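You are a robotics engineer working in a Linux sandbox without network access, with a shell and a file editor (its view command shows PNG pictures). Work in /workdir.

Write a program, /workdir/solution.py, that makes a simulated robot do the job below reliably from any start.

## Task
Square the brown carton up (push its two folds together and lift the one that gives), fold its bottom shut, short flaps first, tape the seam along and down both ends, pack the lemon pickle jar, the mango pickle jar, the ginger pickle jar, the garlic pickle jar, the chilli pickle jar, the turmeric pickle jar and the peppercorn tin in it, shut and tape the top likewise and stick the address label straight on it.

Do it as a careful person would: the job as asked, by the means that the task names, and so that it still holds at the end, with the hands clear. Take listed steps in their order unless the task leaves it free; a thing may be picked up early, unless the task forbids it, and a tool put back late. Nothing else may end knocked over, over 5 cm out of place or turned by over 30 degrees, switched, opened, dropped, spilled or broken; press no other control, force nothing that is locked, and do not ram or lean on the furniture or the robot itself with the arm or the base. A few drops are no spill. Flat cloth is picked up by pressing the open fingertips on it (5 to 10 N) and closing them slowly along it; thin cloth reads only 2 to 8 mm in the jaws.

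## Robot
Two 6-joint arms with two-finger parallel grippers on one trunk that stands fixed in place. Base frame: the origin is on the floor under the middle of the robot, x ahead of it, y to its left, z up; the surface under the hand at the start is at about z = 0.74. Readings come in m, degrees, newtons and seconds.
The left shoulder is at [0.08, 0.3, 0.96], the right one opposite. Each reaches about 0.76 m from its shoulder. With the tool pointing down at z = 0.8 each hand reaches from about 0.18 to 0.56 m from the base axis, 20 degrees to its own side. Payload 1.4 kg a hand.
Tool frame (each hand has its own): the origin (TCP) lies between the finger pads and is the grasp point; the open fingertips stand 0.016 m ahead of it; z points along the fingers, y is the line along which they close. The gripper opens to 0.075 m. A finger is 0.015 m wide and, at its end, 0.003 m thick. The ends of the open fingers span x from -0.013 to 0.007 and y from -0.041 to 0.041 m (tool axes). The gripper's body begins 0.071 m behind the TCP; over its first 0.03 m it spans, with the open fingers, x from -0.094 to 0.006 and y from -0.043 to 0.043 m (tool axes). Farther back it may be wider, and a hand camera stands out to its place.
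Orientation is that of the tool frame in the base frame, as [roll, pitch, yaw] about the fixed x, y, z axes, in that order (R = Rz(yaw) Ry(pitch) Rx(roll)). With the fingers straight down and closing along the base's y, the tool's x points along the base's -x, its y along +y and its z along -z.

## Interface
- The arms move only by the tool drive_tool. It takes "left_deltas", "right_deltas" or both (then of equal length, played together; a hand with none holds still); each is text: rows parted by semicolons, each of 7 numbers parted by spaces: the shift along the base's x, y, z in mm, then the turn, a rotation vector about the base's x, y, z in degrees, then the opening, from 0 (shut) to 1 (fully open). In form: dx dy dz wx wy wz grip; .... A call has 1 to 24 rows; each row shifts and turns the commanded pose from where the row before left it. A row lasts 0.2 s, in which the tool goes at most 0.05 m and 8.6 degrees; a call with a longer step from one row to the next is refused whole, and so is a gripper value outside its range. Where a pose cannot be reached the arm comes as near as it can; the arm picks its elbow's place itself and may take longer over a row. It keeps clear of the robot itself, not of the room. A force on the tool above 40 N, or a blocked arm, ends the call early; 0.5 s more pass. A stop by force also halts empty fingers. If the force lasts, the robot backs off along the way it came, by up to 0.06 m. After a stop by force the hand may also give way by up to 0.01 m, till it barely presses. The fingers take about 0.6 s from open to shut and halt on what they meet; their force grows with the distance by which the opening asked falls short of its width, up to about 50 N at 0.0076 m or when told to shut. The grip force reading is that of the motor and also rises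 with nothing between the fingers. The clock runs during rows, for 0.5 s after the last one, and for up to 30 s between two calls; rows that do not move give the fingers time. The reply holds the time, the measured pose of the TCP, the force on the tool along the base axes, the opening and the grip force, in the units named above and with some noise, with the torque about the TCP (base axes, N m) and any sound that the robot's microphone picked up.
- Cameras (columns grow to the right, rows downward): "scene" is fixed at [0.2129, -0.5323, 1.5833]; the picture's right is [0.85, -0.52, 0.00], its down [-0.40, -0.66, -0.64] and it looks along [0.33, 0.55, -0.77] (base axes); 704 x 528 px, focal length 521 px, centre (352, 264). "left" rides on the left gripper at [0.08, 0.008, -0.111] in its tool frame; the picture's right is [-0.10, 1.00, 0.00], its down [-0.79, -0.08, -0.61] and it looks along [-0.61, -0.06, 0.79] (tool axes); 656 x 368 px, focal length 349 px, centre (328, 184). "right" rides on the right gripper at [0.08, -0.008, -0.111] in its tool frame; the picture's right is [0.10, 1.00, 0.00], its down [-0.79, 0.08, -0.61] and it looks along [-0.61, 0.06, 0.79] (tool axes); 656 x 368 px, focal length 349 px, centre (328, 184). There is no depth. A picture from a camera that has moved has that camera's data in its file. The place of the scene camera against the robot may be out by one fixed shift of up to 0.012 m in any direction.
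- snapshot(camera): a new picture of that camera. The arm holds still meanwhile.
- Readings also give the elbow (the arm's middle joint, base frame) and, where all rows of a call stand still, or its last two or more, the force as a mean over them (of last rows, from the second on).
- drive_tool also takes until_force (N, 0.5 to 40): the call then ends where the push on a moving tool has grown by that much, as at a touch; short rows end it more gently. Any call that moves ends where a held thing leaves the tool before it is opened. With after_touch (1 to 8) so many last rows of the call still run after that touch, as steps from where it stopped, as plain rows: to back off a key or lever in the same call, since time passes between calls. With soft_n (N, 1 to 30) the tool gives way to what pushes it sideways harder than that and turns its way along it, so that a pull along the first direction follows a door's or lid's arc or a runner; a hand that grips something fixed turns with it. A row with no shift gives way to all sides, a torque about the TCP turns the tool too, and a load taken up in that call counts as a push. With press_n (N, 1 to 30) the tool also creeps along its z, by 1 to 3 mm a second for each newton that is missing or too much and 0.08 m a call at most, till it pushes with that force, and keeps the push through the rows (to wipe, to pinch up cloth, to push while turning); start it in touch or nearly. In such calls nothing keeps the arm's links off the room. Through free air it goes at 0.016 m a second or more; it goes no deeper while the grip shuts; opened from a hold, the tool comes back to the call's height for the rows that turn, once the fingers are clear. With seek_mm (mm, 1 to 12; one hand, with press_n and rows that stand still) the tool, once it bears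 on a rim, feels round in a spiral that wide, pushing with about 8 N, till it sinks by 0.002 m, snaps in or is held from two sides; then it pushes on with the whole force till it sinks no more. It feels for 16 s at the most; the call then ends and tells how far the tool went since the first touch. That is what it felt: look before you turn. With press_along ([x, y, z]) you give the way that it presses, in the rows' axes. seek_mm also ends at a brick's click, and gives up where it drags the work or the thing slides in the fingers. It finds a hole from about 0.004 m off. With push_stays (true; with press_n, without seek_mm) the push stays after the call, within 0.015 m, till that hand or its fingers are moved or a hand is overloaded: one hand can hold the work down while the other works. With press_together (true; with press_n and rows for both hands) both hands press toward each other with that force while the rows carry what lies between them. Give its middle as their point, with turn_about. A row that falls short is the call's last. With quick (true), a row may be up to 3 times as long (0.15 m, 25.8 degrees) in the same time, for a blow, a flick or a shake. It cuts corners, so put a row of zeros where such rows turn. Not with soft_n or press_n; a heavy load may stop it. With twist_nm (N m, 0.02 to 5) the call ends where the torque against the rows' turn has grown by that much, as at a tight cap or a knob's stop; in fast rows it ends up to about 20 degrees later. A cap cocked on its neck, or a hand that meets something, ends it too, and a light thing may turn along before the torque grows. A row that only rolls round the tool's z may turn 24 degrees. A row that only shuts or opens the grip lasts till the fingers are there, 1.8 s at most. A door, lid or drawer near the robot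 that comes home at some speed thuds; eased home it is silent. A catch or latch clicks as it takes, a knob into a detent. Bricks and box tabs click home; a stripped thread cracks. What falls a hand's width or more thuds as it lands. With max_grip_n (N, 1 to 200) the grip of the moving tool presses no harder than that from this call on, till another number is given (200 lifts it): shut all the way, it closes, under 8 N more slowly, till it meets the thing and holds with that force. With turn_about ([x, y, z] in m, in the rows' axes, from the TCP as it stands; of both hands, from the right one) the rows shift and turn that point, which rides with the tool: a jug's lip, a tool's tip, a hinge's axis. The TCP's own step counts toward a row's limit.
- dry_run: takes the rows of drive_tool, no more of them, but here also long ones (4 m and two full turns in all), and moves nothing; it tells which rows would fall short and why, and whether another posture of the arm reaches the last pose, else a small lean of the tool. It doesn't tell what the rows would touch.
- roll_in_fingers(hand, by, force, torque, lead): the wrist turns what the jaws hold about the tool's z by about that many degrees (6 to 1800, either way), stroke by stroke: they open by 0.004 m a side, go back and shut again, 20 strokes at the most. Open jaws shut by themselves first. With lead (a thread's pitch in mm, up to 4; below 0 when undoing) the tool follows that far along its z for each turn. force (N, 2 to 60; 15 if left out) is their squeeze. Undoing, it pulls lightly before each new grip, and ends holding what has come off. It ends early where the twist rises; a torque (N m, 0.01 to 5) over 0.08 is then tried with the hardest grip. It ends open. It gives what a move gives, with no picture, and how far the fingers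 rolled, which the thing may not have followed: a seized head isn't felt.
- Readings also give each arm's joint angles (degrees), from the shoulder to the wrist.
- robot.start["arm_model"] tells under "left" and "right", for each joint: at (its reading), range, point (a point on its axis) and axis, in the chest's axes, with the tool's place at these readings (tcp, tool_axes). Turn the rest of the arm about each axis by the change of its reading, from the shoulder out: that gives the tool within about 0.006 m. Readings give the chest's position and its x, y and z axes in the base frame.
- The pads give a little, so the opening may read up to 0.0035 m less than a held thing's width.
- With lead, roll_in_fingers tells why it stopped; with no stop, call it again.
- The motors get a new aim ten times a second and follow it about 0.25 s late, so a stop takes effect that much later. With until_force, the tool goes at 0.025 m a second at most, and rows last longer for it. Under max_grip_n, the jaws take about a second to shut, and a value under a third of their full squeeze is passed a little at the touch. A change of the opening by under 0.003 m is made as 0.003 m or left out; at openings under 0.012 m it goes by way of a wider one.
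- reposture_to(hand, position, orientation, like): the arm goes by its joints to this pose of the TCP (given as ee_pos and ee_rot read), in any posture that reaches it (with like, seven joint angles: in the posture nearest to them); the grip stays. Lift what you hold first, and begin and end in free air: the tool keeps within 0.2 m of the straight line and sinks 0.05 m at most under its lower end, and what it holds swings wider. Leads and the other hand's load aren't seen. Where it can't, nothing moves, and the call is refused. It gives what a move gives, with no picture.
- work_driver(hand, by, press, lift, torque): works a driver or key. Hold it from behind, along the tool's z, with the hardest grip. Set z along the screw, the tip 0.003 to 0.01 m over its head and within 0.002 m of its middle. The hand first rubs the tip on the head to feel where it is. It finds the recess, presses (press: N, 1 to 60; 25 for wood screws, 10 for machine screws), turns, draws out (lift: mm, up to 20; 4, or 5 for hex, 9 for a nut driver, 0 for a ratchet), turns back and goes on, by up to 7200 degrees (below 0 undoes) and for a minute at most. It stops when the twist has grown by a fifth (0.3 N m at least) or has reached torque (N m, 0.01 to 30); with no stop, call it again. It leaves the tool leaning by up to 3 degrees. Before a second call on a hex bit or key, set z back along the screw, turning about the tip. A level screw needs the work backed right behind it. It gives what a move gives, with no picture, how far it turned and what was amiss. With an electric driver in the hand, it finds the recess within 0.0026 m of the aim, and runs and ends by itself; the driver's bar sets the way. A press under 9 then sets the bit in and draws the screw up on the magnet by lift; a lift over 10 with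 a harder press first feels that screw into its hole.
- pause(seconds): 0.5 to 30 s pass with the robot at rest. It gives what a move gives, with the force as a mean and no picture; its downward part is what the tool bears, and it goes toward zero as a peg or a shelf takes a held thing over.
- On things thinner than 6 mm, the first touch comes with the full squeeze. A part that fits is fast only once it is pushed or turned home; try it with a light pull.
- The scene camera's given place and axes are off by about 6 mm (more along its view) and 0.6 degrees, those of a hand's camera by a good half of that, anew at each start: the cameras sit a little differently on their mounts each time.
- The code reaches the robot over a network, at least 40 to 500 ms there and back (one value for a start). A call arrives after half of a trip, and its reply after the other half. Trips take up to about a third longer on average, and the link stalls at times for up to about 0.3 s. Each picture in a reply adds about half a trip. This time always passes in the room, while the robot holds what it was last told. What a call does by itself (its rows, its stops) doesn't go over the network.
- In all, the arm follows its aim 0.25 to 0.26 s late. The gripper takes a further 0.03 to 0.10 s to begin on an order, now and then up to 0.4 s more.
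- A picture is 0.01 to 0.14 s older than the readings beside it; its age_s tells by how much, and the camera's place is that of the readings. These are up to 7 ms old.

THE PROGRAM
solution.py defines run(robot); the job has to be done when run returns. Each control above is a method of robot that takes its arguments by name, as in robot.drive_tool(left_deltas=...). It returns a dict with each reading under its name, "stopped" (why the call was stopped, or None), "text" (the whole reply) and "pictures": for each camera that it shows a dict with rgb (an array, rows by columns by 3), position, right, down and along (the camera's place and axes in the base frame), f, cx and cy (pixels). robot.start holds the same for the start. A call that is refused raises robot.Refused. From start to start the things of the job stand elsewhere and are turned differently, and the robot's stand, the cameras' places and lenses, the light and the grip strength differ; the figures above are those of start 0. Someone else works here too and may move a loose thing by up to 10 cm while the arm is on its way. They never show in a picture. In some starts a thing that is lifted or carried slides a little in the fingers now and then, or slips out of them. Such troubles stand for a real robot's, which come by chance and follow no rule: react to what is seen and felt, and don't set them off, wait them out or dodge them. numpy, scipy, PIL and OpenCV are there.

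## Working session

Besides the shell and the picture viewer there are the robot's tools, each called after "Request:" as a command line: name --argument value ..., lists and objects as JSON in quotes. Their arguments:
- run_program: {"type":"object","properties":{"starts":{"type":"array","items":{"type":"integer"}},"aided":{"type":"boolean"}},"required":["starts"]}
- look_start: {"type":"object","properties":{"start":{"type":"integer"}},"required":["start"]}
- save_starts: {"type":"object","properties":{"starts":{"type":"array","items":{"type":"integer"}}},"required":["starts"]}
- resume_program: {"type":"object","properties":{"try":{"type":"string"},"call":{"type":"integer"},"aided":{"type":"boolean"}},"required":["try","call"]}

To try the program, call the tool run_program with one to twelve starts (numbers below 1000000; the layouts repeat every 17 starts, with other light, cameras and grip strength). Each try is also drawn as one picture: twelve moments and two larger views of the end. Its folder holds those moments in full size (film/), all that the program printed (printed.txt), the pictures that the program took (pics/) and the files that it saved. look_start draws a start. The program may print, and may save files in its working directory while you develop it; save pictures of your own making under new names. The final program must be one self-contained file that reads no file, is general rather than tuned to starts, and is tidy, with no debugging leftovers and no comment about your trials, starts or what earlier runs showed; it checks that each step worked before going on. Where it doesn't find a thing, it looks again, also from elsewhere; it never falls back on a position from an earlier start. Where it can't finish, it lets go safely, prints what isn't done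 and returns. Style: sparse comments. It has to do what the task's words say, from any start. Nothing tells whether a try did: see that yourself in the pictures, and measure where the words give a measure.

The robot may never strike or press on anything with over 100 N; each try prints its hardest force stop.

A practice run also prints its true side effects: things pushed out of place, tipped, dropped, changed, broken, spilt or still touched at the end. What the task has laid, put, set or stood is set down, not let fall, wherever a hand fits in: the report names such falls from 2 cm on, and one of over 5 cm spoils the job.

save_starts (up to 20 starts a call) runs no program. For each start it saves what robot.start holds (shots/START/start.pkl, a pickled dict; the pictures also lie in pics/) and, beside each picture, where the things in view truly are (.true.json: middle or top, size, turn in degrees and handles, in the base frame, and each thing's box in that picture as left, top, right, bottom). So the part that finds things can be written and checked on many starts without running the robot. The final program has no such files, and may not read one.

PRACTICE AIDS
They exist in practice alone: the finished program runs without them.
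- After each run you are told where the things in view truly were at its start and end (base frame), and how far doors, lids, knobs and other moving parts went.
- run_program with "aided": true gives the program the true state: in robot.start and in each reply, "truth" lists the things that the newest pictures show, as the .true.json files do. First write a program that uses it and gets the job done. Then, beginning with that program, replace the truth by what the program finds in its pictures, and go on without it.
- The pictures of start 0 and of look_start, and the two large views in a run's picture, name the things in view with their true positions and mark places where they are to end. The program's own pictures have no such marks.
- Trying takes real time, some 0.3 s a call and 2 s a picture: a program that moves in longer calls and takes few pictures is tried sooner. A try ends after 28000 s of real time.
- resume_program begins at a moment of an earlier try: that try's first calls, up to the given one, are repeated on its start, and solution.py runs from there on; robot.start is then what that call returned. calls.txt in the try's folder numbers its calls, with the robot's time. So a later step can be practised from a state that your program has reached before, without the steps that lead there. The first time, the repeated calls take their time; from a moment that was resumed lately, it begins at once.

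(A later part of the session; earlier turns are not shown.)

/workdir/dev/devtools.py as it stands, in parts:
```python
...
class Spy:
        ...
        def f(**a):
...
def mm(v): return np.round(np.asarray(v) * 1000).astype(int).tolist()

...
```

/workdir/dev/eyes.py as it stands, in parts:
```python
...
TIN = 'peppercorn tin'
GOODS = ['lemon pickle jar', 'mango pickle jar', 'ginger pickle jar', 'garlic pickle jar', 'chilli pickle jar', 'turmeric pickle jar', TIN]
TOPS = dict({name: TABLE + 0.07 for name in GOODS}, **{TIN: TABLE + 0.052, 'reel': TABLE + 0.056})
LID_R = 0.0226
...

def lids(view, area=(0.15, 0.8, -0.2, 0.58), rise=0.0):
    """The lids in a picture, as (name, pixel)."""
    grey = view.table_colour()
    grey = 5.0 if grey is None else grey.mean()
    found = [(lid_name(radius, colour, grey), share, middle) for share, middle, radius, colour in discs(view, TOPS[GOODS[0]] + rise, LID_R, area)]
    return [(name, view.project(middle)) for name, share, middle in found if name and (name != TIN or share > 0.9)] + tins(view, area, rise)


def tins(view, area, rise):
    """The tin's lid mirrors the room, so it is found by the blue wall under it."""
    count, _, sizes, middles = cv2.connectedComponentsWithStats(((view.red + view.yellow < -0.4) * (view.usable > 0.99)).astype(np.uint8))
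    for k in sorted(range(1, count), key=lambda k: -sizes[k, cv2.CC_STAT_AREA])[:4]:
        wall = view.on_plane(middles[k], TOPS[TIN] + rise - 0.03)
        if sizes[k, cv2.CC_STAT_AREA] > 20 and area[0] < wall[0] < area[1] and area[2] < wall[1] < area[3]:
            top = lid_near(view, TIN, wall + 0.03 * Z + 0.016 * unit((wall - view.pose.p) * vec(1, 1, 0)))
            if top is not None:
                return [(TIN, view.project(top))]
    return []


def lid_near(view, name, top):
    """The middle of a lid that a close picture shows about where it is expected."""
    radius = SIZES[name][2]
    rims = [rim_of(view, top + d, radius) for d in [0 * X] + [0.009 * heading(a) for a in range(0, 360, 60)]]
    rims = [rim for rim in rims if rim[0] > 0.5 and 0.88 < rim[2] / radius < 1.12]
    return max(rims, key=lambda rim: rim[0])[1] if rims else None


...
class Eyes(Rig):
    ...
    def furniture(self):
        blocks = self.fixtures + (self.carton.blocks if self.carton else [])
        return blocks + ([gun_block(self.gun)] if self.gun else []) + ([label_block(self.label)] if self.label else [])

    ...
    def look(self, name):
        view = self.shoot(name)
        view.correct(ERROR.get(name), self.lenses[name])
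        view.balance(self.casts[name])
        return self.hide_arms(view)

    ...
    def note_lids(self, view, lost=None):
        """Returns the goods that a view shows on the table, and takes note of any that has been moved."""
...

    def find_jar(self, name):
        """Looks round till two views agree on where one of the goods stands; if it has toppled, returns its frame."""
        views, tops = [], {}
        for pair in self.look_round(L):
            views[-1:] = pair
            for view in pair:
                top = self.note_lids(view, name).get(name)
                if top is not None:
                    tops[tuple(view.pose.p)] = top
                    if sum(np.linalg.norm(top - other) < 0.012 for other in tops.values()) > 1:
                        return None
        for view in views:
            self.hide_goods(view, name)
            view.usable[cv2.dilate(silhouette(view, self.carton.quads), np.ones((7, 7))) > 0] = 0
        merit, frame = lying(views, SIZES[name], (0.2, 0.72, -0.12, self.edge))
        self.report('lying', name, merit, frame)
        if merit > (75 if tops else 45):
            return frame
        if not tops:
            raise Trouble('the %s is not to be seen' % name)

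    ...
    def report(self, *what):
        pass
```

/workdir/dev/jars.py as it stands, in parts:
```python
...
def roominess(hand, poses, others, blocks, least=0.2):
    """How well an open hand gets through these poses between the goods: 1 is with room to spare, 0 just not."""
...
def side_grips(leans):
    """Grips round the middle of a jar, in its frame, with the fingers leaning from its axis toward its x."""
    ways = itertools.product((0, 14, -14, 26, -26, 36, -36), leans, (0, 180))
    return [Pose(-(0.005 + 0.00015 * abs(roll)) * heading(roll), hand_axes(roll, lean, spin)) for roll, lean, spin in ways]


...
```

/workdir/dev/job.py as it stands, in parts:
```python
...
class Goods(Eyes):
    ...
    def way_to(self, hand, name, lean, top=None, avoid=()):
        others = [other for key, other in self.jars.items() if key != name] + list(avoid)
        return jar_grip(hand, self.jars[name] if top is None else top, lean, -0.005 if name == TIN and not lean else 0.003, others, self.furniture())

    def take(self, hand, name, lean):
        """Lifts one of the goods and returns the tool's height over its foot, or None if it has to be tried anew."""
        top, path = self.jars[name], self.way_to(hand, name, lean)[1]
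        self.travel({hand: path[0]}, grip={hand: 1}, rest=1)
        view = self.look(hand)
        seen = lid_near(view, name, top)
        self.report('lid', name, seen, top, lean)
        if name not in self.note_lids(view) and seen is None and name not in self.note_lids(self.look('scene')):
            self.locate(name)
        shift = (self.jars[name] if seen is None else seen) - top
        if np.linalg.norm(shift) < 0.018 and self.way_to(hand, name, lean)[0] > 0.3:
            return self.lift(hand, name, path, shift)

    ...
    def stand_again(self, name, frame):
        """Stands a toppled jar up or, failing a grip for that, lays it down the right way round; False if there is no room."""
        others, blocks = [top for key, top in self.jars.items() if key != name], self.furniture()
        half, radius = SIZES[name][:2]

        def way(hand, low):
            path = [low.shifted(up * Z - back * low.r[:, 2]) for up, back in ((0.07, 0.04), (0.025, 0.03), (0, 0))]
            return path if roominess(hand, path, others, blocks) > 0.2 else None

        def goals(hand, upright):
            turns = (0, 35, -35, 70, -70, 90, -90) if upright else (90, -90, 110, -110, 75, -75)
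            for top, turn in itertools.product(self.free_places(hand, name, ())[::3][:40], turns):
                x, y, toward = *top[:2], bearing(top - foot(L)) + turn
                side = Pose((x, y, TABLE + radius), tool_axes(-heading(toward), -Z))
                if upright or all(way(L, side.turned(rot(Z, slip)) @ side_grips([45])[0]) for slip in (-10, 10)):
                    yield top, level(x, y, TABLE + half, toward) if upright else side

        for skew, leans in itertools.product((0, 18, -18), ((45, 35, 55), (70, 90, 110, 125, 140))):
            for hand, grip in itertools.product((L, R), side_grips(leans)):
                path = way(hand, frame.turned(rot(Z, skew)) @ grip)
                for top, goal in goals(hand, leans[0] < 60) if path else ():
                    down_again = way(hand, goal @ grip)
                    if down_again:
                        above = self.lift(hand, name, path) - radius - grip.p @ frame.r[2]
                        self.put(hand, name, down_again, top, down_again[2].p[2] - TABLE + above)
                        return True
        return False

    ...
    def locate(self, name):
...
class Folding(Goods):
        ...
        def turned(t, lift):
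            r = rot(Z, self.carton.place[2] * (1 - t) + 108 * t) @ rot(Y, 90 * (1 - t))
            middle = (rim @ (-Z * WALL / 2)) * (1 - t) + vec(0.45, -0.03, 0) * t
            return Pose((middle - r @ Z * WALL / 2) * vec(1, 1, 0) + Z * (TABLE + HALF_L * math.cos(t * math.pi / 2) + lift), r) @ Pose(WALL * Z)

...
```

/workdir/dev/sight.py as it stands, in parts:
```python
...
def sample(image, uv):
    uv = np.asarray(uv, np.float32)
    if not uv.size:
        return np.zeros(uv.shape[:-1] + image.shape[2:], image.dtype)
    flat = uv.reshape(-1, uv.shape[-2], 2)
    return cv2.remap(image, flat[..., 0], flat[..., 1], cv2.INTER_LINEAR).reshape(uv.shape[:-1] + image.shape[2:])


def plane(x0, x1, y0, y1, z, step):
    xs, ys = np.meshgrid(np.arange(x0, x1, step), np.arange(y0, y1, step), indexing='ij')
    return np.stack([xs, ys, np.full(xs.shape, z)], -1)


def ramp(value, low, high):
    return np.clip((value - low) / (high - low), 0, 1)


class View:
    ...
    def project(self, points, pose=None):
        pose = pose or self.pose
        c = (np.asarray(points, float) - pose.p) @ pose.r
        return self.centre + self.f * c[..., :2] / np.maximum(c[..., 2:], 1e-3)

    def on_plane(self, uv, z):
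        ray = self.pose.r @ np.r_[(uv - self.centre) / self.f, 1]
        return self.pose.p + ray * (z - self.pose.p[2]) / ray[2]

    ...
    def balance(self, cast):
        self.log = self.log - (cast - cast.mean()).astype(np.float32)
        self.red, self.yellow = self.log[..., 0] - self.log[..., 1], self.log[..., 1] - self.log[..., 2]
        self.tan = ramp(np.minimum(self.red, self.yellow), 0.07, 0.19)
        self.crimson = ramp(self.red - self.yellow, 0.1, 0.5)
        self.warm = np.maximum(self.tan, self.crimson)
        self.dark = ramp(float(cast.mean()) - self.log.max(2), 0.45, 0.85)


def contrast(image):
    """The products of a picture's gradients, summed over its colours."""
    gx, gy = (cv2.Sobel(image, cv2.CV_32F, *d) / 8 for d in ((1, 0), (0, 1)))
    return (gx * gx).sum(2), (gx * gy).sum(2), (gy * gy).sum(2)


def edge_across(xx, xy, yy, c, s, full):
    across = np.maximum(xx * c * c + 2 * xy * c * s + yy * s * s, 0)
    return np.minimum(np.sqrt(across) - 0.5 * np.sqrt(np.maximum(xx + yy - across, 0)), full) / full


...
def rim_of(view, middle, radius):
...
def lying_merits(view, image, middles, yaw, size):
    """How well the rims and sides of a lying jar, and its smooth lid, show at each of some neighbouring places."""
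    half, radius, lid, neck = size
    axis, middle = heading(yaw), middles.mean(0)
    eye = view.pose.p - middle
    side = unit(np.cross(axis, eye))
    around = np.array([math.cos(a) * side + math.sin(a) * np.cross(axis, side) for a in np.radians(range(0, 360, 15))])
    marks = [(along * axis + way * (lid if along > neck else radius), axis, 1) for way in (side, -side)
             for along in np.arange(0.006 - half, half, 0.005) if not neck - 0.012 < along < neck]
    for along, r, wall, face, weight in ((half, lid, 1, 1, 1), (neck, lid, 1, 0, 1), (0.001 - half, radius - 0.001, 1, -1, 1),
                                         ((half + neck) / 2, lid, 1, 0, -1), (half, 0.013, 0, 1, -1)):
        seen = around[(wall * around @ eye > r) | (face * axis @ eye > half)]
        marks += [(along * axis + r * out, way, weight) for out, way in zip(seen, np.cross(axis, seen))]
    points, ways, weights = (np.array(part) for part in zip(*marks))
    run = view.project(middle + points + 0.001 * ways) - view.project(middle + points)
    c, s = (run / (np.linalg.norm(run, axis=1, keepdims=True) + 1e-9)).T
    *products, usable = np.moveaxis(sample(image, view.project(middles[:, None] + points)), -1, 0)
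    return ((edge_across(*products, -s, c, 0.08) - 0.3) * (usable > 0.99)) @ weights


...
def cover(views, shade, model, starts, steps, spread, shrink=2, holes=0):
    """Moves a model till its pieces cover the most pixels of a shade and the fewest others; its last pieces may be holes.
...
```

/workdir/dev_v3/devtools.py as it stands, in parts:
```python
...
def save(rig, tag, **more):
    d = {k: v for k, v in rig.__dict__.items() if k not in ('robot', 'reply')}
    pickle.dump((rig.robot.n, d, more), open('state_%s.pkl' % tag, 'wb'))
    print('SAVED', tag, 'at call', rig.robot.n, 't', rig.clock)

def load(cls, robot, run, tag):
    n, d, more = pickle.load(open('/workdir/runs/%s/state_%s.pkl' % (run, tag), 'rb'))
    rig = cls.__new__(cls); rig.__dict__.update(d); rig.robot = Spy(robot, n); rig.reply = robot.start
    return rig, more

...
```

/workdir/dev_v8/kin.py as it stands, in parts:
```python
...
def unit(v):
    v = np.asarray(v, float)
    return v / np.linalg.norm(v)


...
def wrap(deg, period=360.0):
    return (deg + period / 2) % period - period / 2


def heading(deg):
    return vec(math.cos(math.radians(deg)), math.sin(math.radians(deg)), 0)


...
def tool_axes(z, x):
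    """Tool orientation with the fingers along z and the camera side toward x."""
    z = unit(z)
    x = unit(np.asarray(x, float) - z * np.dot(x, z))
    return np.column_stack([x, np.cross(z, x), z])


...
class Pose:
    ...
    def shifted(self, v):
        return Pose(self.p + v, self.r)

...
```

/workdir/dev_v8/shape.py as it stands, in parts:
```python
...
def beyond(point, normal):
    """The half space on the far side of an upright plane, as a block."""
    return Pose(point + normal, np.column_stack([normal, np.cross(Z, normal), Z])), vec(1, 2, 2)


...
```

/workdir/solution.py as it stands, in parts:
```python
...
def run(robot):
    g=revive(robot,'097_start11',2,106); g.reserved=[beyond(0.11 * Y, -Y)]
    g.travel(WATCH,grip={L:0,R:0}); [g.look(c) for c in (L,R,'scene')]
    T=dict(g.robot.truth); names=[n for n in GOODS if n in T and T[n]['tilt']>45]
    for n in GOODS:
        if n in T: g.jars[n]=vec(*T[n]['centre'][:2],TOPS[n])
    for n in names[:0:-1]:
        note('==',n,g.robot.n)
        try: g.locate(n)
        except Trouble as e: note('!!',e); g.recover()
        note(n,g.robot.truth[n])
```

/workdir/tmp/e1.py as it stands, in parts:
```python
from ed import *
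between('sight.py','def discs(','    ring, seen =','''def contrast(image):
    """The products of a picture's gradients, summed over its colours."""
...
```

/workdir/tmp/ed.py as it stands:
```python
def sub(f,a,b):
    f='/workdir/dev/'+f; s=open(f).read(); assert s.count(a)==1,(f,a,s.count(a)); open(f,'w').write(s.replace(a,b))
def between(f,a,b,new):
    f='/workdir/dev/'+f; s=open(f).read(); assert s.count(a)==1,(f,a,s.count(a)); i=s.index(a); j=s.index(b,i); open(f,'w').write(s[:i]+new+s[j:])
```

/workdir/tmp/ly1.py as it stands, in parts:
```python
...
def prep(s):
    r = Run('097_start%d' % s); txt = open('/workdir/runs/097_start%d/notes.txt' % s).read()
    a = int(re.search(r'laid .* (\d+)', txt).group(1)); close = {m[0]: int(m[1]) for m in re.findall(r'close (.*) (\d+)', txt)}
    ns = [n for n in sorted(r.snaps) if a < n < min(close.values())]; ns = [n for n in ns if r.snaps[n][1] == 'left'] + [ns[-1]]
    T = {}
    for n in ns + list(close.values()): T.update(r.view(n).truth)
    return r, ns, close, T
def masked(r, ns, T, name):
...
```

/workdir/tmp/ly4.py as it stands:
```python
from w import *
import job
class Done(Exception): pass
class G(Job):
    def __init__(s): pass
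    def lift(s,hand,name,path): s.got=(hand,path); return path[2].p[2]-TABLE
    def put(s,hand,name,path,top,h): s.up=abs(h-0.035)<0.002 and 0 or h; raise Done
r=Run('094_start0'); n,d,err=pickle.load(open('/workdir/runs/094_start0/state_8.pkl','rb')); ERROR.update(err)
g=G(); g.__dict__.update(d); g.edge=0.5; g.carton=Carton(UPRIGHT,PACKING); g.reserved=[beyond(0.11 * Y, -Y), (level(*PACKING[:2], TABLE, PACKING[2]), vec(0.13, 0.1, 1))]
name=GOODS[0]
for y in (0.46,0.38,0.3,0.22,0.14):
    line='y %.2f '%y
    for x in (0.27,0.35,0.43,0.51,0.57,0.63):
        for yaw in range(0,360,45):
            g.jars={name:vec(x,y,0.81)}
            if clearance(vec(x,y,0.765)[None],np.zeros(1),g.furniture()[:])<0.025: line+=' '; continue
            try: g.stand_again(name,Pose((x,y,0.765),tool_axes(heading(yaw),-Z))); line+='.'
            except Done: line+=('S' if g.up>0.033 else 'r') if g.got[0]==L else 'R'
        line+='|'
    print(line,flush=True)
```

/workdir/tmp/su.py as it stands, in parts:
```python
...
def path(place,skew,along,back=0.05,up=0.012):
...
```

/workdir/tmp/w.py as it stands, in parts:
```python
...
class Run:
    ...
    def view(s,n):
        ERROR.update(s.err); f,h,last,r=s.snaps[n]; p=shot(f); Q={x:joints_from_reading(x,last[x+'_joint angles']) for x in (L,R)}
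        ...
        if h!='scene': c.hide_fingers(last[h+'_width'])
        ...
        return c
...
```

```bash
cd /workdir/tmp; cat > ly5.py <<'E'
from w import *
class Done(Exception): pass
class G(Job):
    def __init__(s): pass
    def lift(s,hand,name,path): s.got=(hand,path); return path[2].p[2]-TABLE
    def put(s,hand,name,path,top,h): s.up=h; s.top=top; s.pp=path; raise Done
n,d,err=pickle.load(open('/workdir/runs/097_start11/state_2.pkl','rb')); ERROR.update(err)
g=G(); g.__dict__.update(d); g.reserved=[beyond(0.11 * Y, -Y)]; print(g.edge)
J=dict(zip(GOODS,[(0.303,0.1),(0.397,0.37),(0,0),(0.651,0.147),(0.637,-0.006),(0.67,0.308)])); name=GOODS[2]
for x,y,yaw in ((.45,.344,-150),(.494,.418,90),(.416,.254,80),(.492,.398,-90)):
    g.jars={k:vec(*v,0.81) for k,v in J.items()}; g.jars[name]=vec(x,y,.81); f=Pose((x,y,0.765),tool_axes(heading(yaw),-Z))
    oth=[t for k,t in g.jars.items() if k!=name]
    for gr in side_grips([45])[:2]:
        low=f@gr; print('   ',[round(roominess(L,[low.shifted(up * Z - back * low.r[:, 2])],oth,g.furniture()),2) for up, back in ((0.07, 0.04), (0.025, 0.03), (0, 0))],np.round(ik(L,low)[0]))
    try: print(g.stand_again(name,f))
    except Done: print(x,y,yaw,g.got[0],(f.inv()@g.got[1][2]).r[:,2],round(g.up,3),g.top)
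E
python ly5.py; sed -n '/^#16[2-9]/,/^#17[0-3]/p' ../runs/100_start11/moves.txt | cut -c1-120 | head -14
```

```text
0.4820000000000001
    [-1.0, -1.0, -1.0] [ -8.  39. 148. -47.  27. 154.]
    [1, np.float64(-0.16), np.float64(-0.56)] [ -1.  27. 138. -27.  22. -20.]
0.45 0.344 -150 left [ 1.  0. -0.] 0.03 [0.515 0.28  0.81 ]
    [-1.0, -1.0, -1.0] [ 32.  94.  13.  99. -36. -46.]
    [-1.0, -1.0, -1.0] [ 25.  66.  55.  81. -39. 127.]
0.494 0.418 90 left [ 0.94  -0.     0.342] 0.03 [0.515 0.34  0.81 ]
    [np.float64(0.56), np.float64(-0.61), np.float64(-1.29)] [ 14.  57.  93.  53. -39. -54.]
    [-1.0, -1.0, np.float64(0.05)] [  6.  42. 103.  49. -42. 115.]
0.416 0.254 80 left [ 0.94  -0.    -0.342] 0.03 [0.495 0.4   0.81 ]
    [1, 1, np.float64(0.86)] [-7. 60. 84. 42. 45. 83.]
    [1, 1, np.float64(0.9)] [  1.  48.  90.  40.  46. -85.]
0.492 0.398 -90 left [ 0.707  0.    -0.707] 0.035 [0.515 0.32  0.81 ]
#162 r tip[409, -391, 1087] miss[1, 0, 3] F[0, -1, 1] w0 l tip[445, 340, 865] miss[0, 1, -1] F[0, -1, 2] w75
#163 l tip[451, 341, 813] miss[-3, 2, -4] F[-2, -1, 4] w75
#164 l tip[455, 344, 813] miss[-9, 1, -7] F[2, -1, 4] w75
#165 l tip[459, 350, 755] miss[-4, 0, -2] F[0, -1, 2] w75
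#166 l tip[457, 349, 753] miss[-2, 1, 0] F[0, 1, 2] w50
#167 l tip[455, 349, 842] miss[4, 2, 7] F[0, 0, -4] w50
#168 l tip[493, 425, 846] miss[2, 3, 6] F[-6, -2, -1] w50
#169 l tip[490, 425, 766] miss[5, 3, 6] F[0, 1, 0] w50
#170 l tip[495, 427, 770] miss[4, 4, 7] F[-5, -1, -1] w50
```

```bash
cd /workdir/tmp; sed -i "s/(0.67,0.308)\]))/(0.67,0.308),(0.523,0.2)]))/; s/round(g.up,3),g.top)/round(g.up,3),g.top,bearing((g.pp[2]@(f.inv()@g.got[1][2]).inv()).r[:,2]))/" ly5.py; python ly5.py | grep -v '^   '; python w.py 100_start11 3 0.7 175 178 203 206 231 235
```

```text
0.4820000000000001
0.45 0.344 -150 left [ 1.  0. -0.] 0.03 [0.415 0.26  0.81 ] -78.42874774882985
0.494 0.418 90 left [ 0.94  -0.     0.342] 0.03 [0.435 0.28  0.81 ] -108.05288251479242
0.416 0.254 80 left [ 0.94  -0.    -0.342] 0.03 [0.495 0.4   0.81 ] -92.05349048436307
0.492 0.398 -90 left [ 0.707  0.    -0.707] 0.035 [0.515 0.32  0.81 ] 176.70778490385047Traceback (most recent call last):
  File "/workdir/tmp/w.py", line 32, in <module>
    r=Run(sorted(os.path.basename(d) for d in glob.glob('/workdir/runs/%s'%sys.argv[1]))[-1]); ks=sorted(r.snaps)
  File "/workdir/tmp/w.py", line 16, in __init__
    n,s.d,s.err=pickle.load(open(st[-1],'rb')); s.err={h:np.r_[e,0][:10] for h,e in s.err.items()}; ERROR.update(s.err)
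                                 ~~^^^^
IndexError: list index out of range
```

View /workdir/tmp/m.png

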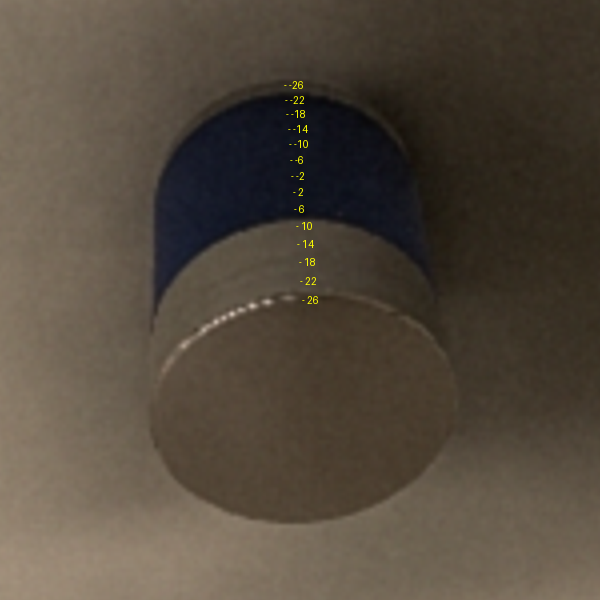

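```bash
cd /workdir/tmp; for r in 098_start6:097_start6 099_start11:097_start11 100_start11:097_start11; do cp ../runs/${r#*:}/state_2.pkl ../runs/${r%:*}/; done; python - <<'E'
from w import *
r=Run('100_start11'); ns=[n for n in sorted(r.snaps) if 173<n<190]; print(ns)
ims=[]
for n in [n for n in ns if r.snaps[n][1]==L]+ns[-1:]:
    v=r.view(n); uv=v.project(vec(.494,.418,.765)); ims.append(np.array(Image.fromarray(v.rgb).crop((uv[0]-60,uv[1]-60,uv[0]+60,uv[1]+60)).resize((300,300),Image.BICUBIC)))
Image.fromarray(np.vstack([np.hstack(ims[:3]),np.hstack(ims[3:6])])).save('m.png')
E
```

```text
[175, 176, 178, 179, 182, 183, 185, 186, 188, 189]
```

View /workdir/tmp/m.png

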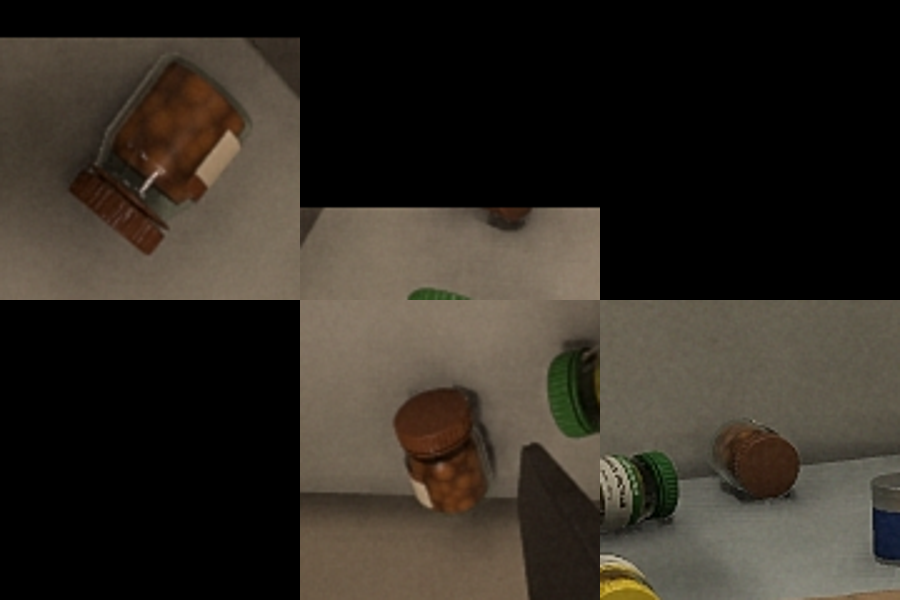

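```bash
cd /workdir/tmp; cat > ly6.py <<'E'
from w import *
import ly1, sight
LID={(6,'lemon'):-32,(6,'garli'):-149,(6,'chill'):-124,(9,'ginge'):167,(9,'turme'):30,(11,'ginge'):-150,(11,'lemon'):-93,(11,'garli'):69,(14,'chill'):116,(14,'mango'):160,(15,'lemon'):180,(15,'mango'):-135}
D=[]
for s in (6, 9, 11, 14, 15):
    r, ns, close, T = ly1.prep(s)
    for name in close:
        if T[name]['tilt']>45: D.append(('%d %s'%(s,name[:5]),ly1.masked(r,ns,T,name),vec(*T[name]['centre']),LID[s,name[:5]]))
for run,n,name,lid in (('098_start6',149,0,-100),('099_start11',194,2,-110),('099_start11',222,2,80),('099_start11',250,2,-130),('100_start11',189,2,-90),('100_start11',217,2,80),('100_start11',246,2,-90)):
    r=Run(run); ns=[k for k in sorted(r.snaps) if k<=n][-10:]; T={}
    for k in ns: T.update(r.view(k).truth)
    t=T[GOODS[name]]; ns=ns[::2]+ns[-1:]
    D.append((run[:3]+' %d'%n,ly1.masked(r,ns,T,GOODS[name]),vec(*t['centre']),lid+wrap(t['yaw']+90-lid,180)))
out=[]
for tag,views,c,lid in D:
    for v in views: v.image=np.dstack([*sight.contrast(v.log),v.usable]); del v.rgb
    m=c+plane(-0.008,0.009,-0.008,0.009,0,0.001).reshape(-1,3); t=sum(sight.lying_merits(v,v.image,m,lid,SIZES[GOODS[0]]) for v in views)
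    out.append((tag,views,m[t.argmax()],lid))
pickle.dump(out,open('ly.pkl','wb'))
E
python ly6.py; cat > ly7.py <<'E'
from w import *
import sight
D=pickle.load(open('ly.pkl','rb'))
def resp(views,c,lid,f):
    tot=n=0
    for view in views:
        axis=heading(lid); eye=view.pose.p-c; side=unit(np.cross(axis,eye)); around=np.array([math.cos(a) * side + math.sin(a) * np.cross(axis, side) for a in np.radians(range(0, 360, 15))])
        P,W=f(axis,eye,side,around)
        if not len(P): continue
        run=view.project(c+P+0.001*np.array(W))-view.project(c+P); cc,s=(run/np.linalg.norm(run,axis=1,keepdims=True)).T
        *pr,u=np.moveaxis(sample(view.image,view.project((c+P)[None])),-1,0); u=u>.99; tot+=(sight.edge_across(*pr,-s,cc,0.08)*u).sum(); n+=u.sum()
    return tot/max(n,1)
def ring(s,r,rib=0):
    def f(axis,eye,side,around):
        o=around[around@eye>r]; return s*axis+r*o,(np.tile(axis,(len(o),1)) if rib else np.cross(axis,o))
    return f
def sidef(s,r,slant=0):
    return lambda axis,eye,side,around:(np.array([s*axis+k*r*side for k in (-1,1)]),[axis-k*slant*side for k in (-1,1)])
for lab,fs in (('ring',[(s,ring(s/1e3,0.024 if s<11 else 0.022)) for s in range(-37,39,2)]),('rib',[(s,ring(s/1e3,0.023,1)) for s in range(-32,36,4)])):
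    print(lab,' '.join('%d:%.2f'%(s,np.mean([resp(*d[1:],f) for d in D])) for s,f in fs))
for r in (19,21,23,25,27):
    print('side',r,' '.join('%d:%.2f'%(s,np.mean([resp(*d[1:],sidef(s/1e3,r/1e3)) for d in D])) for s in range(-34,36,4)))
E
python ly7.py
```

```text
ring -37:0.50 -35:0.74 -33:0.81 -31:0.75 -29:0.64 -27:0.58 -25:0.63 -23:0.55 -21:0.36 -19:0.30 -17:0.27 -15:0.26 -13:0.32 -11:0.34 -9:0.34 -7:0.41 -5:0.55 -3:0.67 -1:0.65 1:0.58 3:0.67 5:0.68 7:0.57 9:0.51 11:0.69 13:0.57 15:0.59 17:0.76 19:0.89 21:0.92 23:0.84 25:0.61 27:0.35 29:0.32 31:0.49 33:0.77 35:0.87 37:0.67
rib -32:0.06 -28:0.27 -24:-0.01 -20:0.39 -16:0.40 -12:0.44 -8:0.40 -4:0.13 0:0.20 4:0.29 8:0.36 12:0.24 16:0.19 20:0.14 24:0.28 28:0.60 32:0.33
side 19 -34:0.41 -30:0.43 -26:0.36 -22:0.55 -18:0.61 -14:0.61 -10:0.60 -6:0.45 -2:0.47 2:0.61 6:0.73 10:0.75 14:0.63 18:0.44 22:0.46 26:0.46 30:0.39 34:0.17
side 21 -34:0.62 -30:0.66 -26:0.52 -22:0.61 -18:0.68 -14:0.64 -10:0.68 -6:0.55 -2:0.57 2:0.68 6:0.82 10:0.81 14:0.77 18:0.71 22:0.70 26:0.77 30:0.72 34:0.52
side 23 -34:0.61 -30:0.70 -26:0.68 -22:0.71 -18:0.76 -14:0.74 -10:0.76 -6:0.69 -2:0.62 2:0.75 6:0.77 10:0.80 14:0.70 18:0.74 22:0.89 26:0.93 30:0.89 34:0.76
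side 25 -34:0.50 -30:0.69 -26:0.75 -22:0.84 -18:0.84 -14:0.84 -10:0.84 -6:0.82 -2:0.82 2:0.88 6:0.81 10:0.69 14:0.57 18:0.67 22:0.80 26:0.86 30:0.84 34:0.68
side 27 -34:0.31 -30:0.49 -26:0.58 -22:0.67 -18:0.68 -14:0.73 -10:0.71 -6:0.71 -2:0.75 2:0.76 6:0.64 10:0.55 14:0.52 18:0.53 22:0.54 26:0.60 30:0.56 34:0.44
```

```bash
cd /workdir/tmp; cat > ly8.py <<'E'
from w import *
import sight,inspect
D=pickle.load(open('ly.pkl','rb'))
src=inspect.getsource(sight.lying_merits)
def variant(extra,size=(0.035,0.025,0.0226,0.021)):
    ns=dict(sight.__dict__); exec(src.replace("(half, 0.013, 0, 1, -1))","(half, 0.013, 0, 1, -1)"+extra+")"),ns); f=ns['lying_merits']; res=[]
    for tag,views,c,lid in D:
        m=c+plane(-0.016,0.017,-0.016,0.017,0,0.002).reshape(-1,3)
        g=lambda ys:max(sum(f(v,v.image,m,y,size) for v in views).max() for y in ys)
        res.append((g([lid-4,lid+4]),g([lid+170,lid+180,lid+190])))
    print(extra,size[3],' '.join('%d/%d'%r for r in res),'min ratio %.2f'%min(a/b for a,b in res))
variant('')
variant(',(-0.85*neck,radius,1,0,-1)')
variant(',(-0.85*neck,radius,1,0,-1)',(0.035,0.025,0.0226,0.020))
variant(',(-0.85*neck,radius,1,0,-2)',(0.035,0.025,0.0226,0.020))
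variant(',(-0.85*neck,radius,1,0,-1),(-0.65*neck,radius,1,0,-1)',(0.035,0.025,0.0226,0.020))
variant(',(-0.85*neck,radius,1,0,-1),(neck-0.002,lid-0.002,1,0,1)',(0.035,0.025,0.0226,0.021))
E
python ly8.py
```

```text
 0.021 108/76 88/56 93/80 160/106 128/103 86/70 110/93 113/72 107/67 106/55 138/102 142/109 77/73 102/99 140/95 97/86 78/79 160/127 96/84 min ratio 0.99
,(-0.85*neck,radius,1,0,-1) 0.021 109/67 80/49 86/74 177/102 131/77 89/69 101/75 113/62 134/54 142/64 147/78 137/94 76/61 102/83 146/87 97/73 80/65 158/102 101/70 min ratio 1.17
,(-0.85*neck,radius,1,0,-1) 0.02 111/66 78/48 87/78 179/101 131/76 89/63 103/71 114/63 132/57 146/74 150/79 138/96 73/62 102/87 146/90 95/76 79/64 155/97 99/72 min ratio 1.11
,(-0.85*neck,radius,1,0,-2) 0.02 115/66 71/51 83/75 195/97 134/49 95/60 96/52 115/74 160/59 185/104 164/66 133/83 70/59 102/80 156/92 99/65 81/60 159/83 105/64 min ratio 1.10
,(-0.85*neck,radius,1,0,-1),(-0.65*neck,radius,1,0,-1) 0.02 101/62 65/45 76/81 199/104 127/53 92/54 88/58 111/63 159/71 184/101 148/72 130/87 69/58 100/83 151/71 98/65 78/57 158/80 105/65 min ratio 0.94
,(-0.85*neck,radius,1,0,-1),(neck-0.002,lid-0.002,1,0,1) 0.021 132/77 97/64 109/86 213/136 156/102 116/73 123/87 133/71 150/76 158/91 174/100 161/105 91/69 122/91 168/107 118/70 97/71 188/112 118/78 min ratio 1.26
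```

```bash
cd /workdir/tmp; python - <<'E'
from ed import *
sub('sight.py','''    for along, r, wall, face, weight in ((half, lid, 1, 1, 1), (neck, lid, 1, 0, 1), (0.001 - half, radius - 0.001, 1, -1, 1),
                                         ((half + neck) / 2, lid, 1, 0, -1), (half, 0.013, 0, 1, -1)):
''','''    rims = [(half, lid, 1, 1, 1), (neck, lid, 1, 0, 1), (neck - 0.002, lid - 0.002, 1, 0, 1), (0.001 - half, radius - 0.001, 1, -1, 1)]
    smooth = [((half + neck) / 2, lid, 1, 0, -1), (half, 0.013, 0, 1, -1), (-0.85 * neck, radius, 1, 0, -1)]
    for along, r, wall, face, weight in rims + smooth:
''')
sub('eyes.py','(75 if tops else 45)','(85 if tops else 50)')
between('job.py','        view = self.look(hand)\n        seen = lid_near','    def lift(','''        seen = self.check_lid(hand, name)
        self.report('lid', name, seen, top, lean)
        if seen is None:
            self.locate(name)
            seen = self.jars[name]
        if np.linalg.norm(seen - top) < 0.018 and self.way_to(hand, name, lean)[0] > 0.3:
            return self.lift(hand, name, path, seen - top)
        self.jars[name] = seen

''')
sub('eyes.py','    def find_jar(','''    def check_lid(self, hand, name):
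        """Where the lid is that a hand has come over, or None if it is gone."""
        view = self.look(hand)
        near, seen = lid_near(view, name, self.jars[name]), self.note_lids(view).get(name)
        if near is None and seen is None:
            seen = self.note_lids(self.look('scene')).get(name)
        return seen if near is None or seen is not None and np.linalg.norm(seen - near) > 0.018 else near

    def find_jar(''')
sub('job.py','''        def way(hand, low):
            path = [low.shifted(up * Z - back * low.r[:, 2]) for up, back in ((0.07, 0.04), (0.025, 0.03), (0, 0))]
            return path if roominess(hand, path, others, blocks) > 0.2 else None''','''        def way(hand, low, least=0.55):
            path = [low.shifted(up * Z - back * low.r[:, 2]) for up, back in ((0.07, 0.04), (0.025, 0.03), (0, 0))]
            return path if roominess(hand, path, others, blocks, least) > least else None''')
sub('job.py','''        for skew, leans in itertools.product((0, 18, -18), ((45, 35, 55), (70, 90, 110, 125, 140))):''','''        for least, skew, leans in itertools.product((0.55, 0.2), (0, 18, -18), ((45, 35, 55), (70, 90, 110, 125, 140))):''')
sub('job.py',"path = way(hand, frame.turned(rot(Z, skew)) @ grip)","path = way(hand, frame.turned(rot(Z, skew)) @ grip, least)")
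sub('job.py',"down_again = way(hand, goal @ grip)","down_again = way(hand, goal @ grip, least)")
E
time OMP_NUM_THREADS=1 python ly4.py & OMP_NUM_THREADS=1 python ly3.py | awk '{printf "%s %s %s %s%s%s%s | ", $1,$2,$3,$5,$6,$7,$8}'; wait
```

```text
y 0.46 r.rrrSSS|r.rrSSSS|r.rrSSSS|r.rrSSSr|r.rrSSSr|r...SSS.|
y 0.38 SrrrrrSS|rrrrrSSS|rrrrSSSr|rrrrSSSr|rrrrSSSr|rrrSSSSr|
y 0.30 SSrrrrrr|rrrSrSrr|rrSSSrrr|rrSSSSSr|rrSSSSrr|rrSSSSSr|
y 0.22 SSSSrrrr|SSSSrrrr|rrSSrrrr|rrSSSrrr|rrSSSrrr|...SS...|
6 lemon 90 132[-1,3]2 | 6 mango 0 45[312,-244]-90 | 6 ginger 0 48[18,29]130 | 6 garlic 90 107[-3,3]-1 | 6 chilli 90 106[-2,3]4 | 6 turmer 0 49[11,-3]-180 | 6 pepper 0 63[3,5]10 | 9 lemon 0 57[9,3]-10 | 9 mango 0 49[-8,14]150 | 9 ginger 90 193[-3,-5]-7 | 9 garlic 0 43[7,-15]-30 | 9 chilli 0 69[9,-11]130 | 9 turmer 90 157[-1,0]0 | 9 pepper 0 66[0,3]50 | 11 lemon 90 127[-1,-2]3 | 11 ginger 90 120[0,1]0 | 11 garlic 90 137[-1,-1]1 | 14 mango 90 155[2,0]0 | 14 chilli 90 146[1,2]-6 | 15 lemon 90 184[-2,4]0 | 15 mango 90 153[0,3]5 | y 0.14 ........|        |        |rrSSrrrr|rrSSrrrr|....S...|
real	3m17.279s
user	3m15.086s
sys	0m0.112s
```

```bash
cd /workdir; sed -i 's/(85 if tops else 50)/(85 if tops else 60)/' dev/eyes.py; sed -i 's/names\[:0:-1\]/names[-1:]/' solution.py
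```

```text
(no output)
```

Request:
resume_program --try "097_start11" --call 106 --aided true

```text
start 11: the program ran to its end; ended at 201 s after 40 calls; force stops 0; side effects: none; picture: runs/101_start11/film.png
truly, at the start (base frame, m): lemon pickle jar middle [0.309, 0.192, 0.775], turned -137.0 degrees; brown carton inside top [0.434, 0.013, 0.824], turned -101.0 degrees; mango pickle jar middle [0.397, 0.37, 0.775], turned -34.0 degrees; ginger pickle jar middle [0.48, 0.359, 0.775], turned 13.0 degrees; garlic pickle jar middle [0.606, 0.123, 0.775], turned -96.0 degrees; chilli pickle jar middle [0.637, -0.006, 0.775], turned 4.0 degrees; turmeric pickle jar middle [0.67, 0.308, 0.775], turned -163.0 degrees; peppercorn tin middle [0.465, 0.23, 0.766], turned 60.0 degrees; address label middle [0.646, -0.319, 0.815], turned -100.0 degrees; red tape gun middle [0.434, -0.42, 0.769], turned 0.0 degrees; brown carton left bottom flap middle [0.397, 0.051, 0.748], turned to 0.0 degrees (shut 90.0, open 0.0); lemon half middle [0.435, -0.635, 0.757], turned -90.0 degrees; lemon coaster middle [0.435, -0.635, 0.743], turned -90.0 degrees; brown carton front bottom flap middle [0.388, 0.022, 0.742], turned to -0.0 degrees (shut 90.0, open 0.0); brown carton right bottom flap middle [0.357, -0.166, 0.745], turned to -0.0 degrees (shut 90.0, open 0.0); slatted press cage middle [0.345, -0.7, 0.768], turned -90.0 degrees
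truly, at the end (base frame, m): brown carton middle [0.475, 0.006, 0.742], turned -101.0 degrees; lemon pickle jar middle [0.303, 0.1, 0.765], turned 177.0 degrees; brown carton inside top [0.434, 0.013, 0.823], turned -101.0 degrees; mango pickle jar middle [0.397, 0.37, 0.775], turned -34.0 degrees; ginger pickle jar middle [0.45, 0.345, 0.765], turned -60.0 degrees; garlic pickle jar middle [0.651, 0.147, 0.765], turned -21.0 degrees; chilli pickle jar middle [0.629, -0.005, 0.775], turned 4.0 degrees; turmeric pickle jar middle [0.67, 0.308, 0.775], turned -163.0 degrees; peppercorn tin middle [0.514, 0.203, 0.766], turned 112.0 degrees; address label middle [0.646, -0.319, 0.815], turned -100.0 degrees; red tape gun middle [0.434, -0.42, 0.769], turned 0.0 degrees; brown carton right wall middle [0.44, -0.181, 0.745], turned to 2.0 degrees (shut 90.0, open 0.0); lemon half middle [0.435, -0.635, 0.757], turned -90.0 degrees; brown carton right bottom flap middle [0.357, -0.166, 0.745], turned to -0.0 degrees (shut 90.0, open 0.0); brown carton right top flap middle [0.524, -0.197, 0.745], turned to 0.2 degrees (shut 90.0, open 0.0); lemon coaster middle [0.435, -0.635, 0.743], turned -90.0 degrees
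truly, parts that move: brown carton left bottom flap turns from 90 (shut) to 0 (open) degrees: 0 at the start, 0 to 0 on the way, 0 at the end; brown carton front bottom flap turns from 90 (shut) to 0 (open) degrees: -0 at the start, -0 to -0 on the way, 0 at the end; brown carton right bottom flap turns from 90 (shut) to 0 (open) degrees: -0 at the start, -0 to -0 on the way, -0 at the end; brown carton left top flap turns from 90 (shut) to 0 (open) degrees: 0.2 at the start, 0.2 to 0.2 on the way, 0.2 at the end; brown carton front top flap turns from 90 (shut) to 0 (open) degrees: -0 at the start, -0 to -0 on the way, -0 at the end; brown carton left wall turns from 90 (shut) to 0 (open) degrees: 2 at the start, 2 to 2 on the way, 2 at the end; brown carton right wall turns from 90 (shut) to 0 (open) degrees: 2 at the start, 2 to 2 on the way, 2 at the end; brown carton right top flap turns from 90 (shut) to 0 (open) degrees: 0.2 at the start, 0.2 to 0.2 on the way, 0.2 at the end
```

```bash
cd /workdir; cut -c1-200 runs/101_start11/notes.txt
```

```text
== garlic pickle jar 112
#128 lying garlic merit 126 at [650, 144] lid 70 ERR [-1, -3] 1 tilt 90
#132 lid pepper lean 0 was [-11, -16] now [-11, -19]
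!! the peppercorn tin is not in the jaws
#146 carton lying [472, 5] [79.  1.] share 0.96 ERR [-3, -1] -0.0 true [2.]
garlic pickle jar {'name': 'garlic pickle jar', 'centre': [0.651, 0.147, 0.765], 'size': [0.05, 0.05, 0.07], 'yaw': -21.0, 'tilt': 90, 'foot_top_z': [0.738, 0.792]}
```

```bash
cd /workdir/tmp; cp ../runs/097_start11/state_2.pkl ../runs/101_start11/; python - <<'E'
from w import *
r=Run('101_start11'); ns=[n for n in sorted(r.snaps) if 112<n<134]; ims=[]
for n in ns:
    v=r.view(n); t=v.truth.get(TIN)
    if not t or r.snaps[n][1]=='scene' and n>116: continue
    top=vec(*t['centre'][:2],TOPS[TIN]); f=[mm((v.on_plane(uv,TOPS[TIN])-top)[:2]) for k,uv in lids(v) if k==TIN]; ln=lid_near(v,TIN,top)
    print(n,r.snaps[n][1],t['centre'],f,None if ln is None else mm((ln-top)[:2]),round(rim_of(v,top,0.0205)[0],2))
    uv=v.project(top); ims.append(np.array(Image.fromarray(v.rgb).crop((uv[0]-70,uv[1]-70,uv[0]+70,uv[1]+70)).resize((280,280),Image.BICUBIC)))
Image.fromarray(np.hstack(ims)).save('m.png')
E
```

```text
114 left [0.512, 0.202, 0.766] [] None 0.0
115 scene [0.512, 0.202, 0.766] [[-12, -17]] [-7, -14] 0.5
117 left [0.512, 0.202, 0.766] [[1, -2]] [1, -2] 0.68
121 left [0.512, 0.202, 0.766] [[2, -1]] [2, -1] 0.77
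124 left [0.512, 0.202, 0.766] [] None 0.17
127 left [0.512, 0.202, 0.766] [] [0, -1] 0.58
131 left [0.512, 0.202, 0.766] [] None 0.43
```

View /workdir/tmp/m.png

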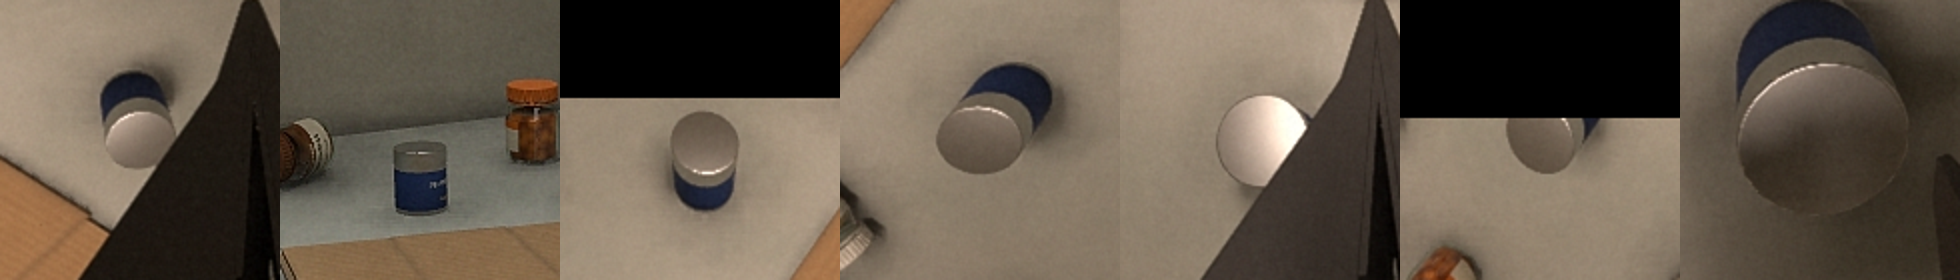

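```bash
cd /workdir/tmp; python - <<'E'
from ed import *
sub('sight.py',"        self.warm = ","        self.blue = ramp(-self.red - self.yellow, 0.2, 0.6)\n        self.warm = ")
between('eyes.py','def tins(','def lid_near(','''def tins(view, area):
    """The tin's lid mirrors the room, so it is found by the blue wall under it."""
    rim = np.array([0.021 * heading(a) for a in range(0, 360, 20)])

    def solids(v):
        return [np.vstack([rim + vec(*v, TABLE + z) for z in heights]) for heights in ((0.004, 0.035), (0.035, 0.052))]

    count, _, sizes, middles = cv2.connectedComponentsWithStats((view.blue * view.usable > 0.5).astype(np.uint8))
    for k in sorted(range(1, count), key=lambda k: -sizes[k, cv2.CC_STAT_AREA])[:4]:
        x, y, _ = view.on_plane(middles[k], TABLE + 0.012)
        if sizes[k, cv2.CC_STAT_AREA] > 20 and area[0] < x < area[1] and area[2] < y < area[3]:
            _, v, share = cover([view], 'blue', solids, [(x, y)], (0.004, 0.004), 1, 1, holes=1)
            if share > 0.8:
                return [(TIN, view.project(vec(*v, TOPS[TIN])))]
    return []


''')
sub('eyes.py',"def lids(view, area=(0.15, 0.8, -0.2, 0.58), rise=0.0):","def lids(view, area=(0.15, 0.8, -0.2, 0.58)):")
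sub('eyes.py',"TOPS[GOODS[0]] + rise, LID_R","TOPS[GOODS[0]], LID_R")
sub('eyes.py',"tins(view, area, rise)","tins(view, area)")
E
grep -n "rise" ../dev/eyes.py; cat > tin1.py <<'E'
from w import *
import eyes
rows=[]
for run in sys.argv[1:]:
    r=Run(run); line=run+' '; t0=time.time(); k=0
    for n in sorted(r.snaps)[::2] if len(r.snaps)>70 else sorted(r.snaps):
        if r.snaps[n][1]==R: continue
        T={t['name']:t for t in r.snaps[n][3].get('truth',[])}; t=T.get(TIN)
        if t and t['centre'][2]>0.768: continue
        if not t and n>130: continue
        v=r.view(n); f=eyes.tins(v,(0.15,0.8,-0.2,0.58)); k+=1
        if not t: line+=' %d:FALSE'%n*len(f); continue
        top=vec(*t['centre'][:2],TOPS[TIN]); line+=' '+r.snaps[n][1][0]+('%.0f'%(1e3*np.linalg.norm(v.on_plane(f[0][1],TOPS[TIN])-top)) if f else '-')
    print(line,'%.2fs'%((time.time()-t0)/k),flush=True)
E
OMP_NUM_THREADS=1 python tin1.py 101_start11 097_start{6,9,14,15} 094_start{0,1} & OMP_NUM_THREADS=1 python tin1.py 094_start{2,3,4,5,7,8,10,12,13,16}; wait
```

```text
094_start2  l- l1 l3 l19 l- s1 l- s1 l- l- l- l- s- l- s- l- l- s- 0.05s
101_start11  l9 s8 l- s12 l1 s7 l3 s10 l- s8 l- s11 l45 s11 l9 s9 0.07s
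097_start6  l- l- l5 l4 l- s- l6 l6 l4 s- l- l- s- l5 s- l- s- l- s- l4 s- l4 s- l3 s- l3 l- l- l- 0.05s
094_start3  l- l- l1 l1 l2 s- l- l- l- l- s- s- s- s- s- s- l- s- l- s- s- s- l- s- l8 s- l- s- s- s- l- s- 0.07s
097_start9  l- l5 l- l- l- s2 l4 l- s2 l- l- l- l- l- s2 l6 s- l- s- l- s- l- s2 l- l- l- 0.07s
094_start4  l- l2 l- l2 s3 s3 l2 l- l1 l- s4 s- s- s- l- s2 s2 s2 s- s- s- l- s3 s- s2 l- s3 s4 l- s3 l- s2 l- s4 0.07s
097_start14  l- l- l- l2 l- s1 l- l- l- l- l- s2 l- s2 l- s2 l5 s2 l- s2 l- l- l- l- 0.06s
097_start15  l- l- l1 l3 l- s- l- s- l- l- l- l- l- s- l- s- l3 s- l2 s- l- s- l- l3 l- l- 0.06s
094_start5  l- l- l- l2 l- s- s- s- s- s- l- s- s- s- s- s- s- l- s- l- s- s- s- s- s- s- s- s- s- s- s- l- s- s- s- l- s- s- s- 0.06s
094_start7  l- l2 l4 l- l- s- l15 l- l3 l- l- l- l- s- s- s- s- s- 0.05s
094_start0  l- l4 l3 l2 l- s- l- s- s- s- s- s- l- s- l5 s- s- s- s- s- s- s- s- s- s- s- s- l8 s- l3 s- l10 s- l6 s- l- s- l- l3 l- l6 s- l5 s- l3 s- l6 s- l6 s- 0.06s
094_start8  l114 l3 l22 l- l3 s- l- l- s- s- s- s- s- s- s- s- l- s- s- s- s- s- s- s- s- s- s- l- s- l- l- s- l- 0.06s
094_start1  l- l2 l4 l5 l- s3 l- l- s- s- s- l- s- l- s- s- l- s- l62 l- l7 l5 s- l53 l- l4 l5 s- 0.06s
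094_start10  l- l- l6 l7 l6 s- l- s- s- s- s- s- s- l- s- s- s- s- s- s- s- s- s- s- s- l- s- s- s- l- s- s- l- l- s- l- s- l- s- 0.07s
094_start12  l3 l52 l- l- l- s- l- l49 l- l- l- s- s- s- s- s- s- l- s- s- s- s- s- s- s- l- s- s- l- s- s- s- l- s- l- l- l- l- l- l- s- l- l52 l- l3 0.06s
094_start13  l- l- l- l2 l- s- l- l- s- s- s3 s3 l- s- l- s- s- s- s- s- s- s- s- s- s- s- s- s- s- l- s- l- s- 0.06s
094_start16  l- l- l- l- l- s- l3 l- s- s- s- s- s- s- s- s- s- s- s- l- s- l- s- l- s- l- s- l- s- l- l- l- l- l- s- l- s- l- s- l- s- 0.06s
```

```bash
cd /workdir/tmp; cat > tin2.py <<'E'
from w import *
ims=[]
for run,ns in (('101_start11',(114,115,131,124)),('097_start6',None),('097_start15',None),('094_start16',None),('094_start12',None)):
    r=Run(run)
    if ns is None:
        ns=[n for n in sorted(r.snaps) if r.snaps[n][1]!=R and any(t['name']==TIN for t in r.snaps[n][3].get('truth',[]))][:5]
        ns=[n for n in ns if r.snaps[n][1]==L][:3]+[n for n in sorted(r.snaps) if r.snaps[n][1]=='scene'][:1]
    row=[]
    for n in ns:
        v=r.view(n); t=v.truth.get(TIN)
        uv=v.project(vec(*t['centre'])) if t else (0,0); box=(uv[0]-50,uv[1]-50,uv[0]+50,uv[1]+50)
        row+=[np.array(Image.fromarray(a).crop(box).resize((180,180),Image.BICUBIC)) for a in (v.rgb,np.uint8(np.dstack([v.blue,v.blue,0.5*v.blue+0.5*(1-v.usable)])*255))]
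    ims.append(np.hstack((row+[row[0]*0]*8)[:8]))
Image.fromarray(np.vstack(ims)).save('m.png')
E
python tin2.py
```

```text
(no output)
```

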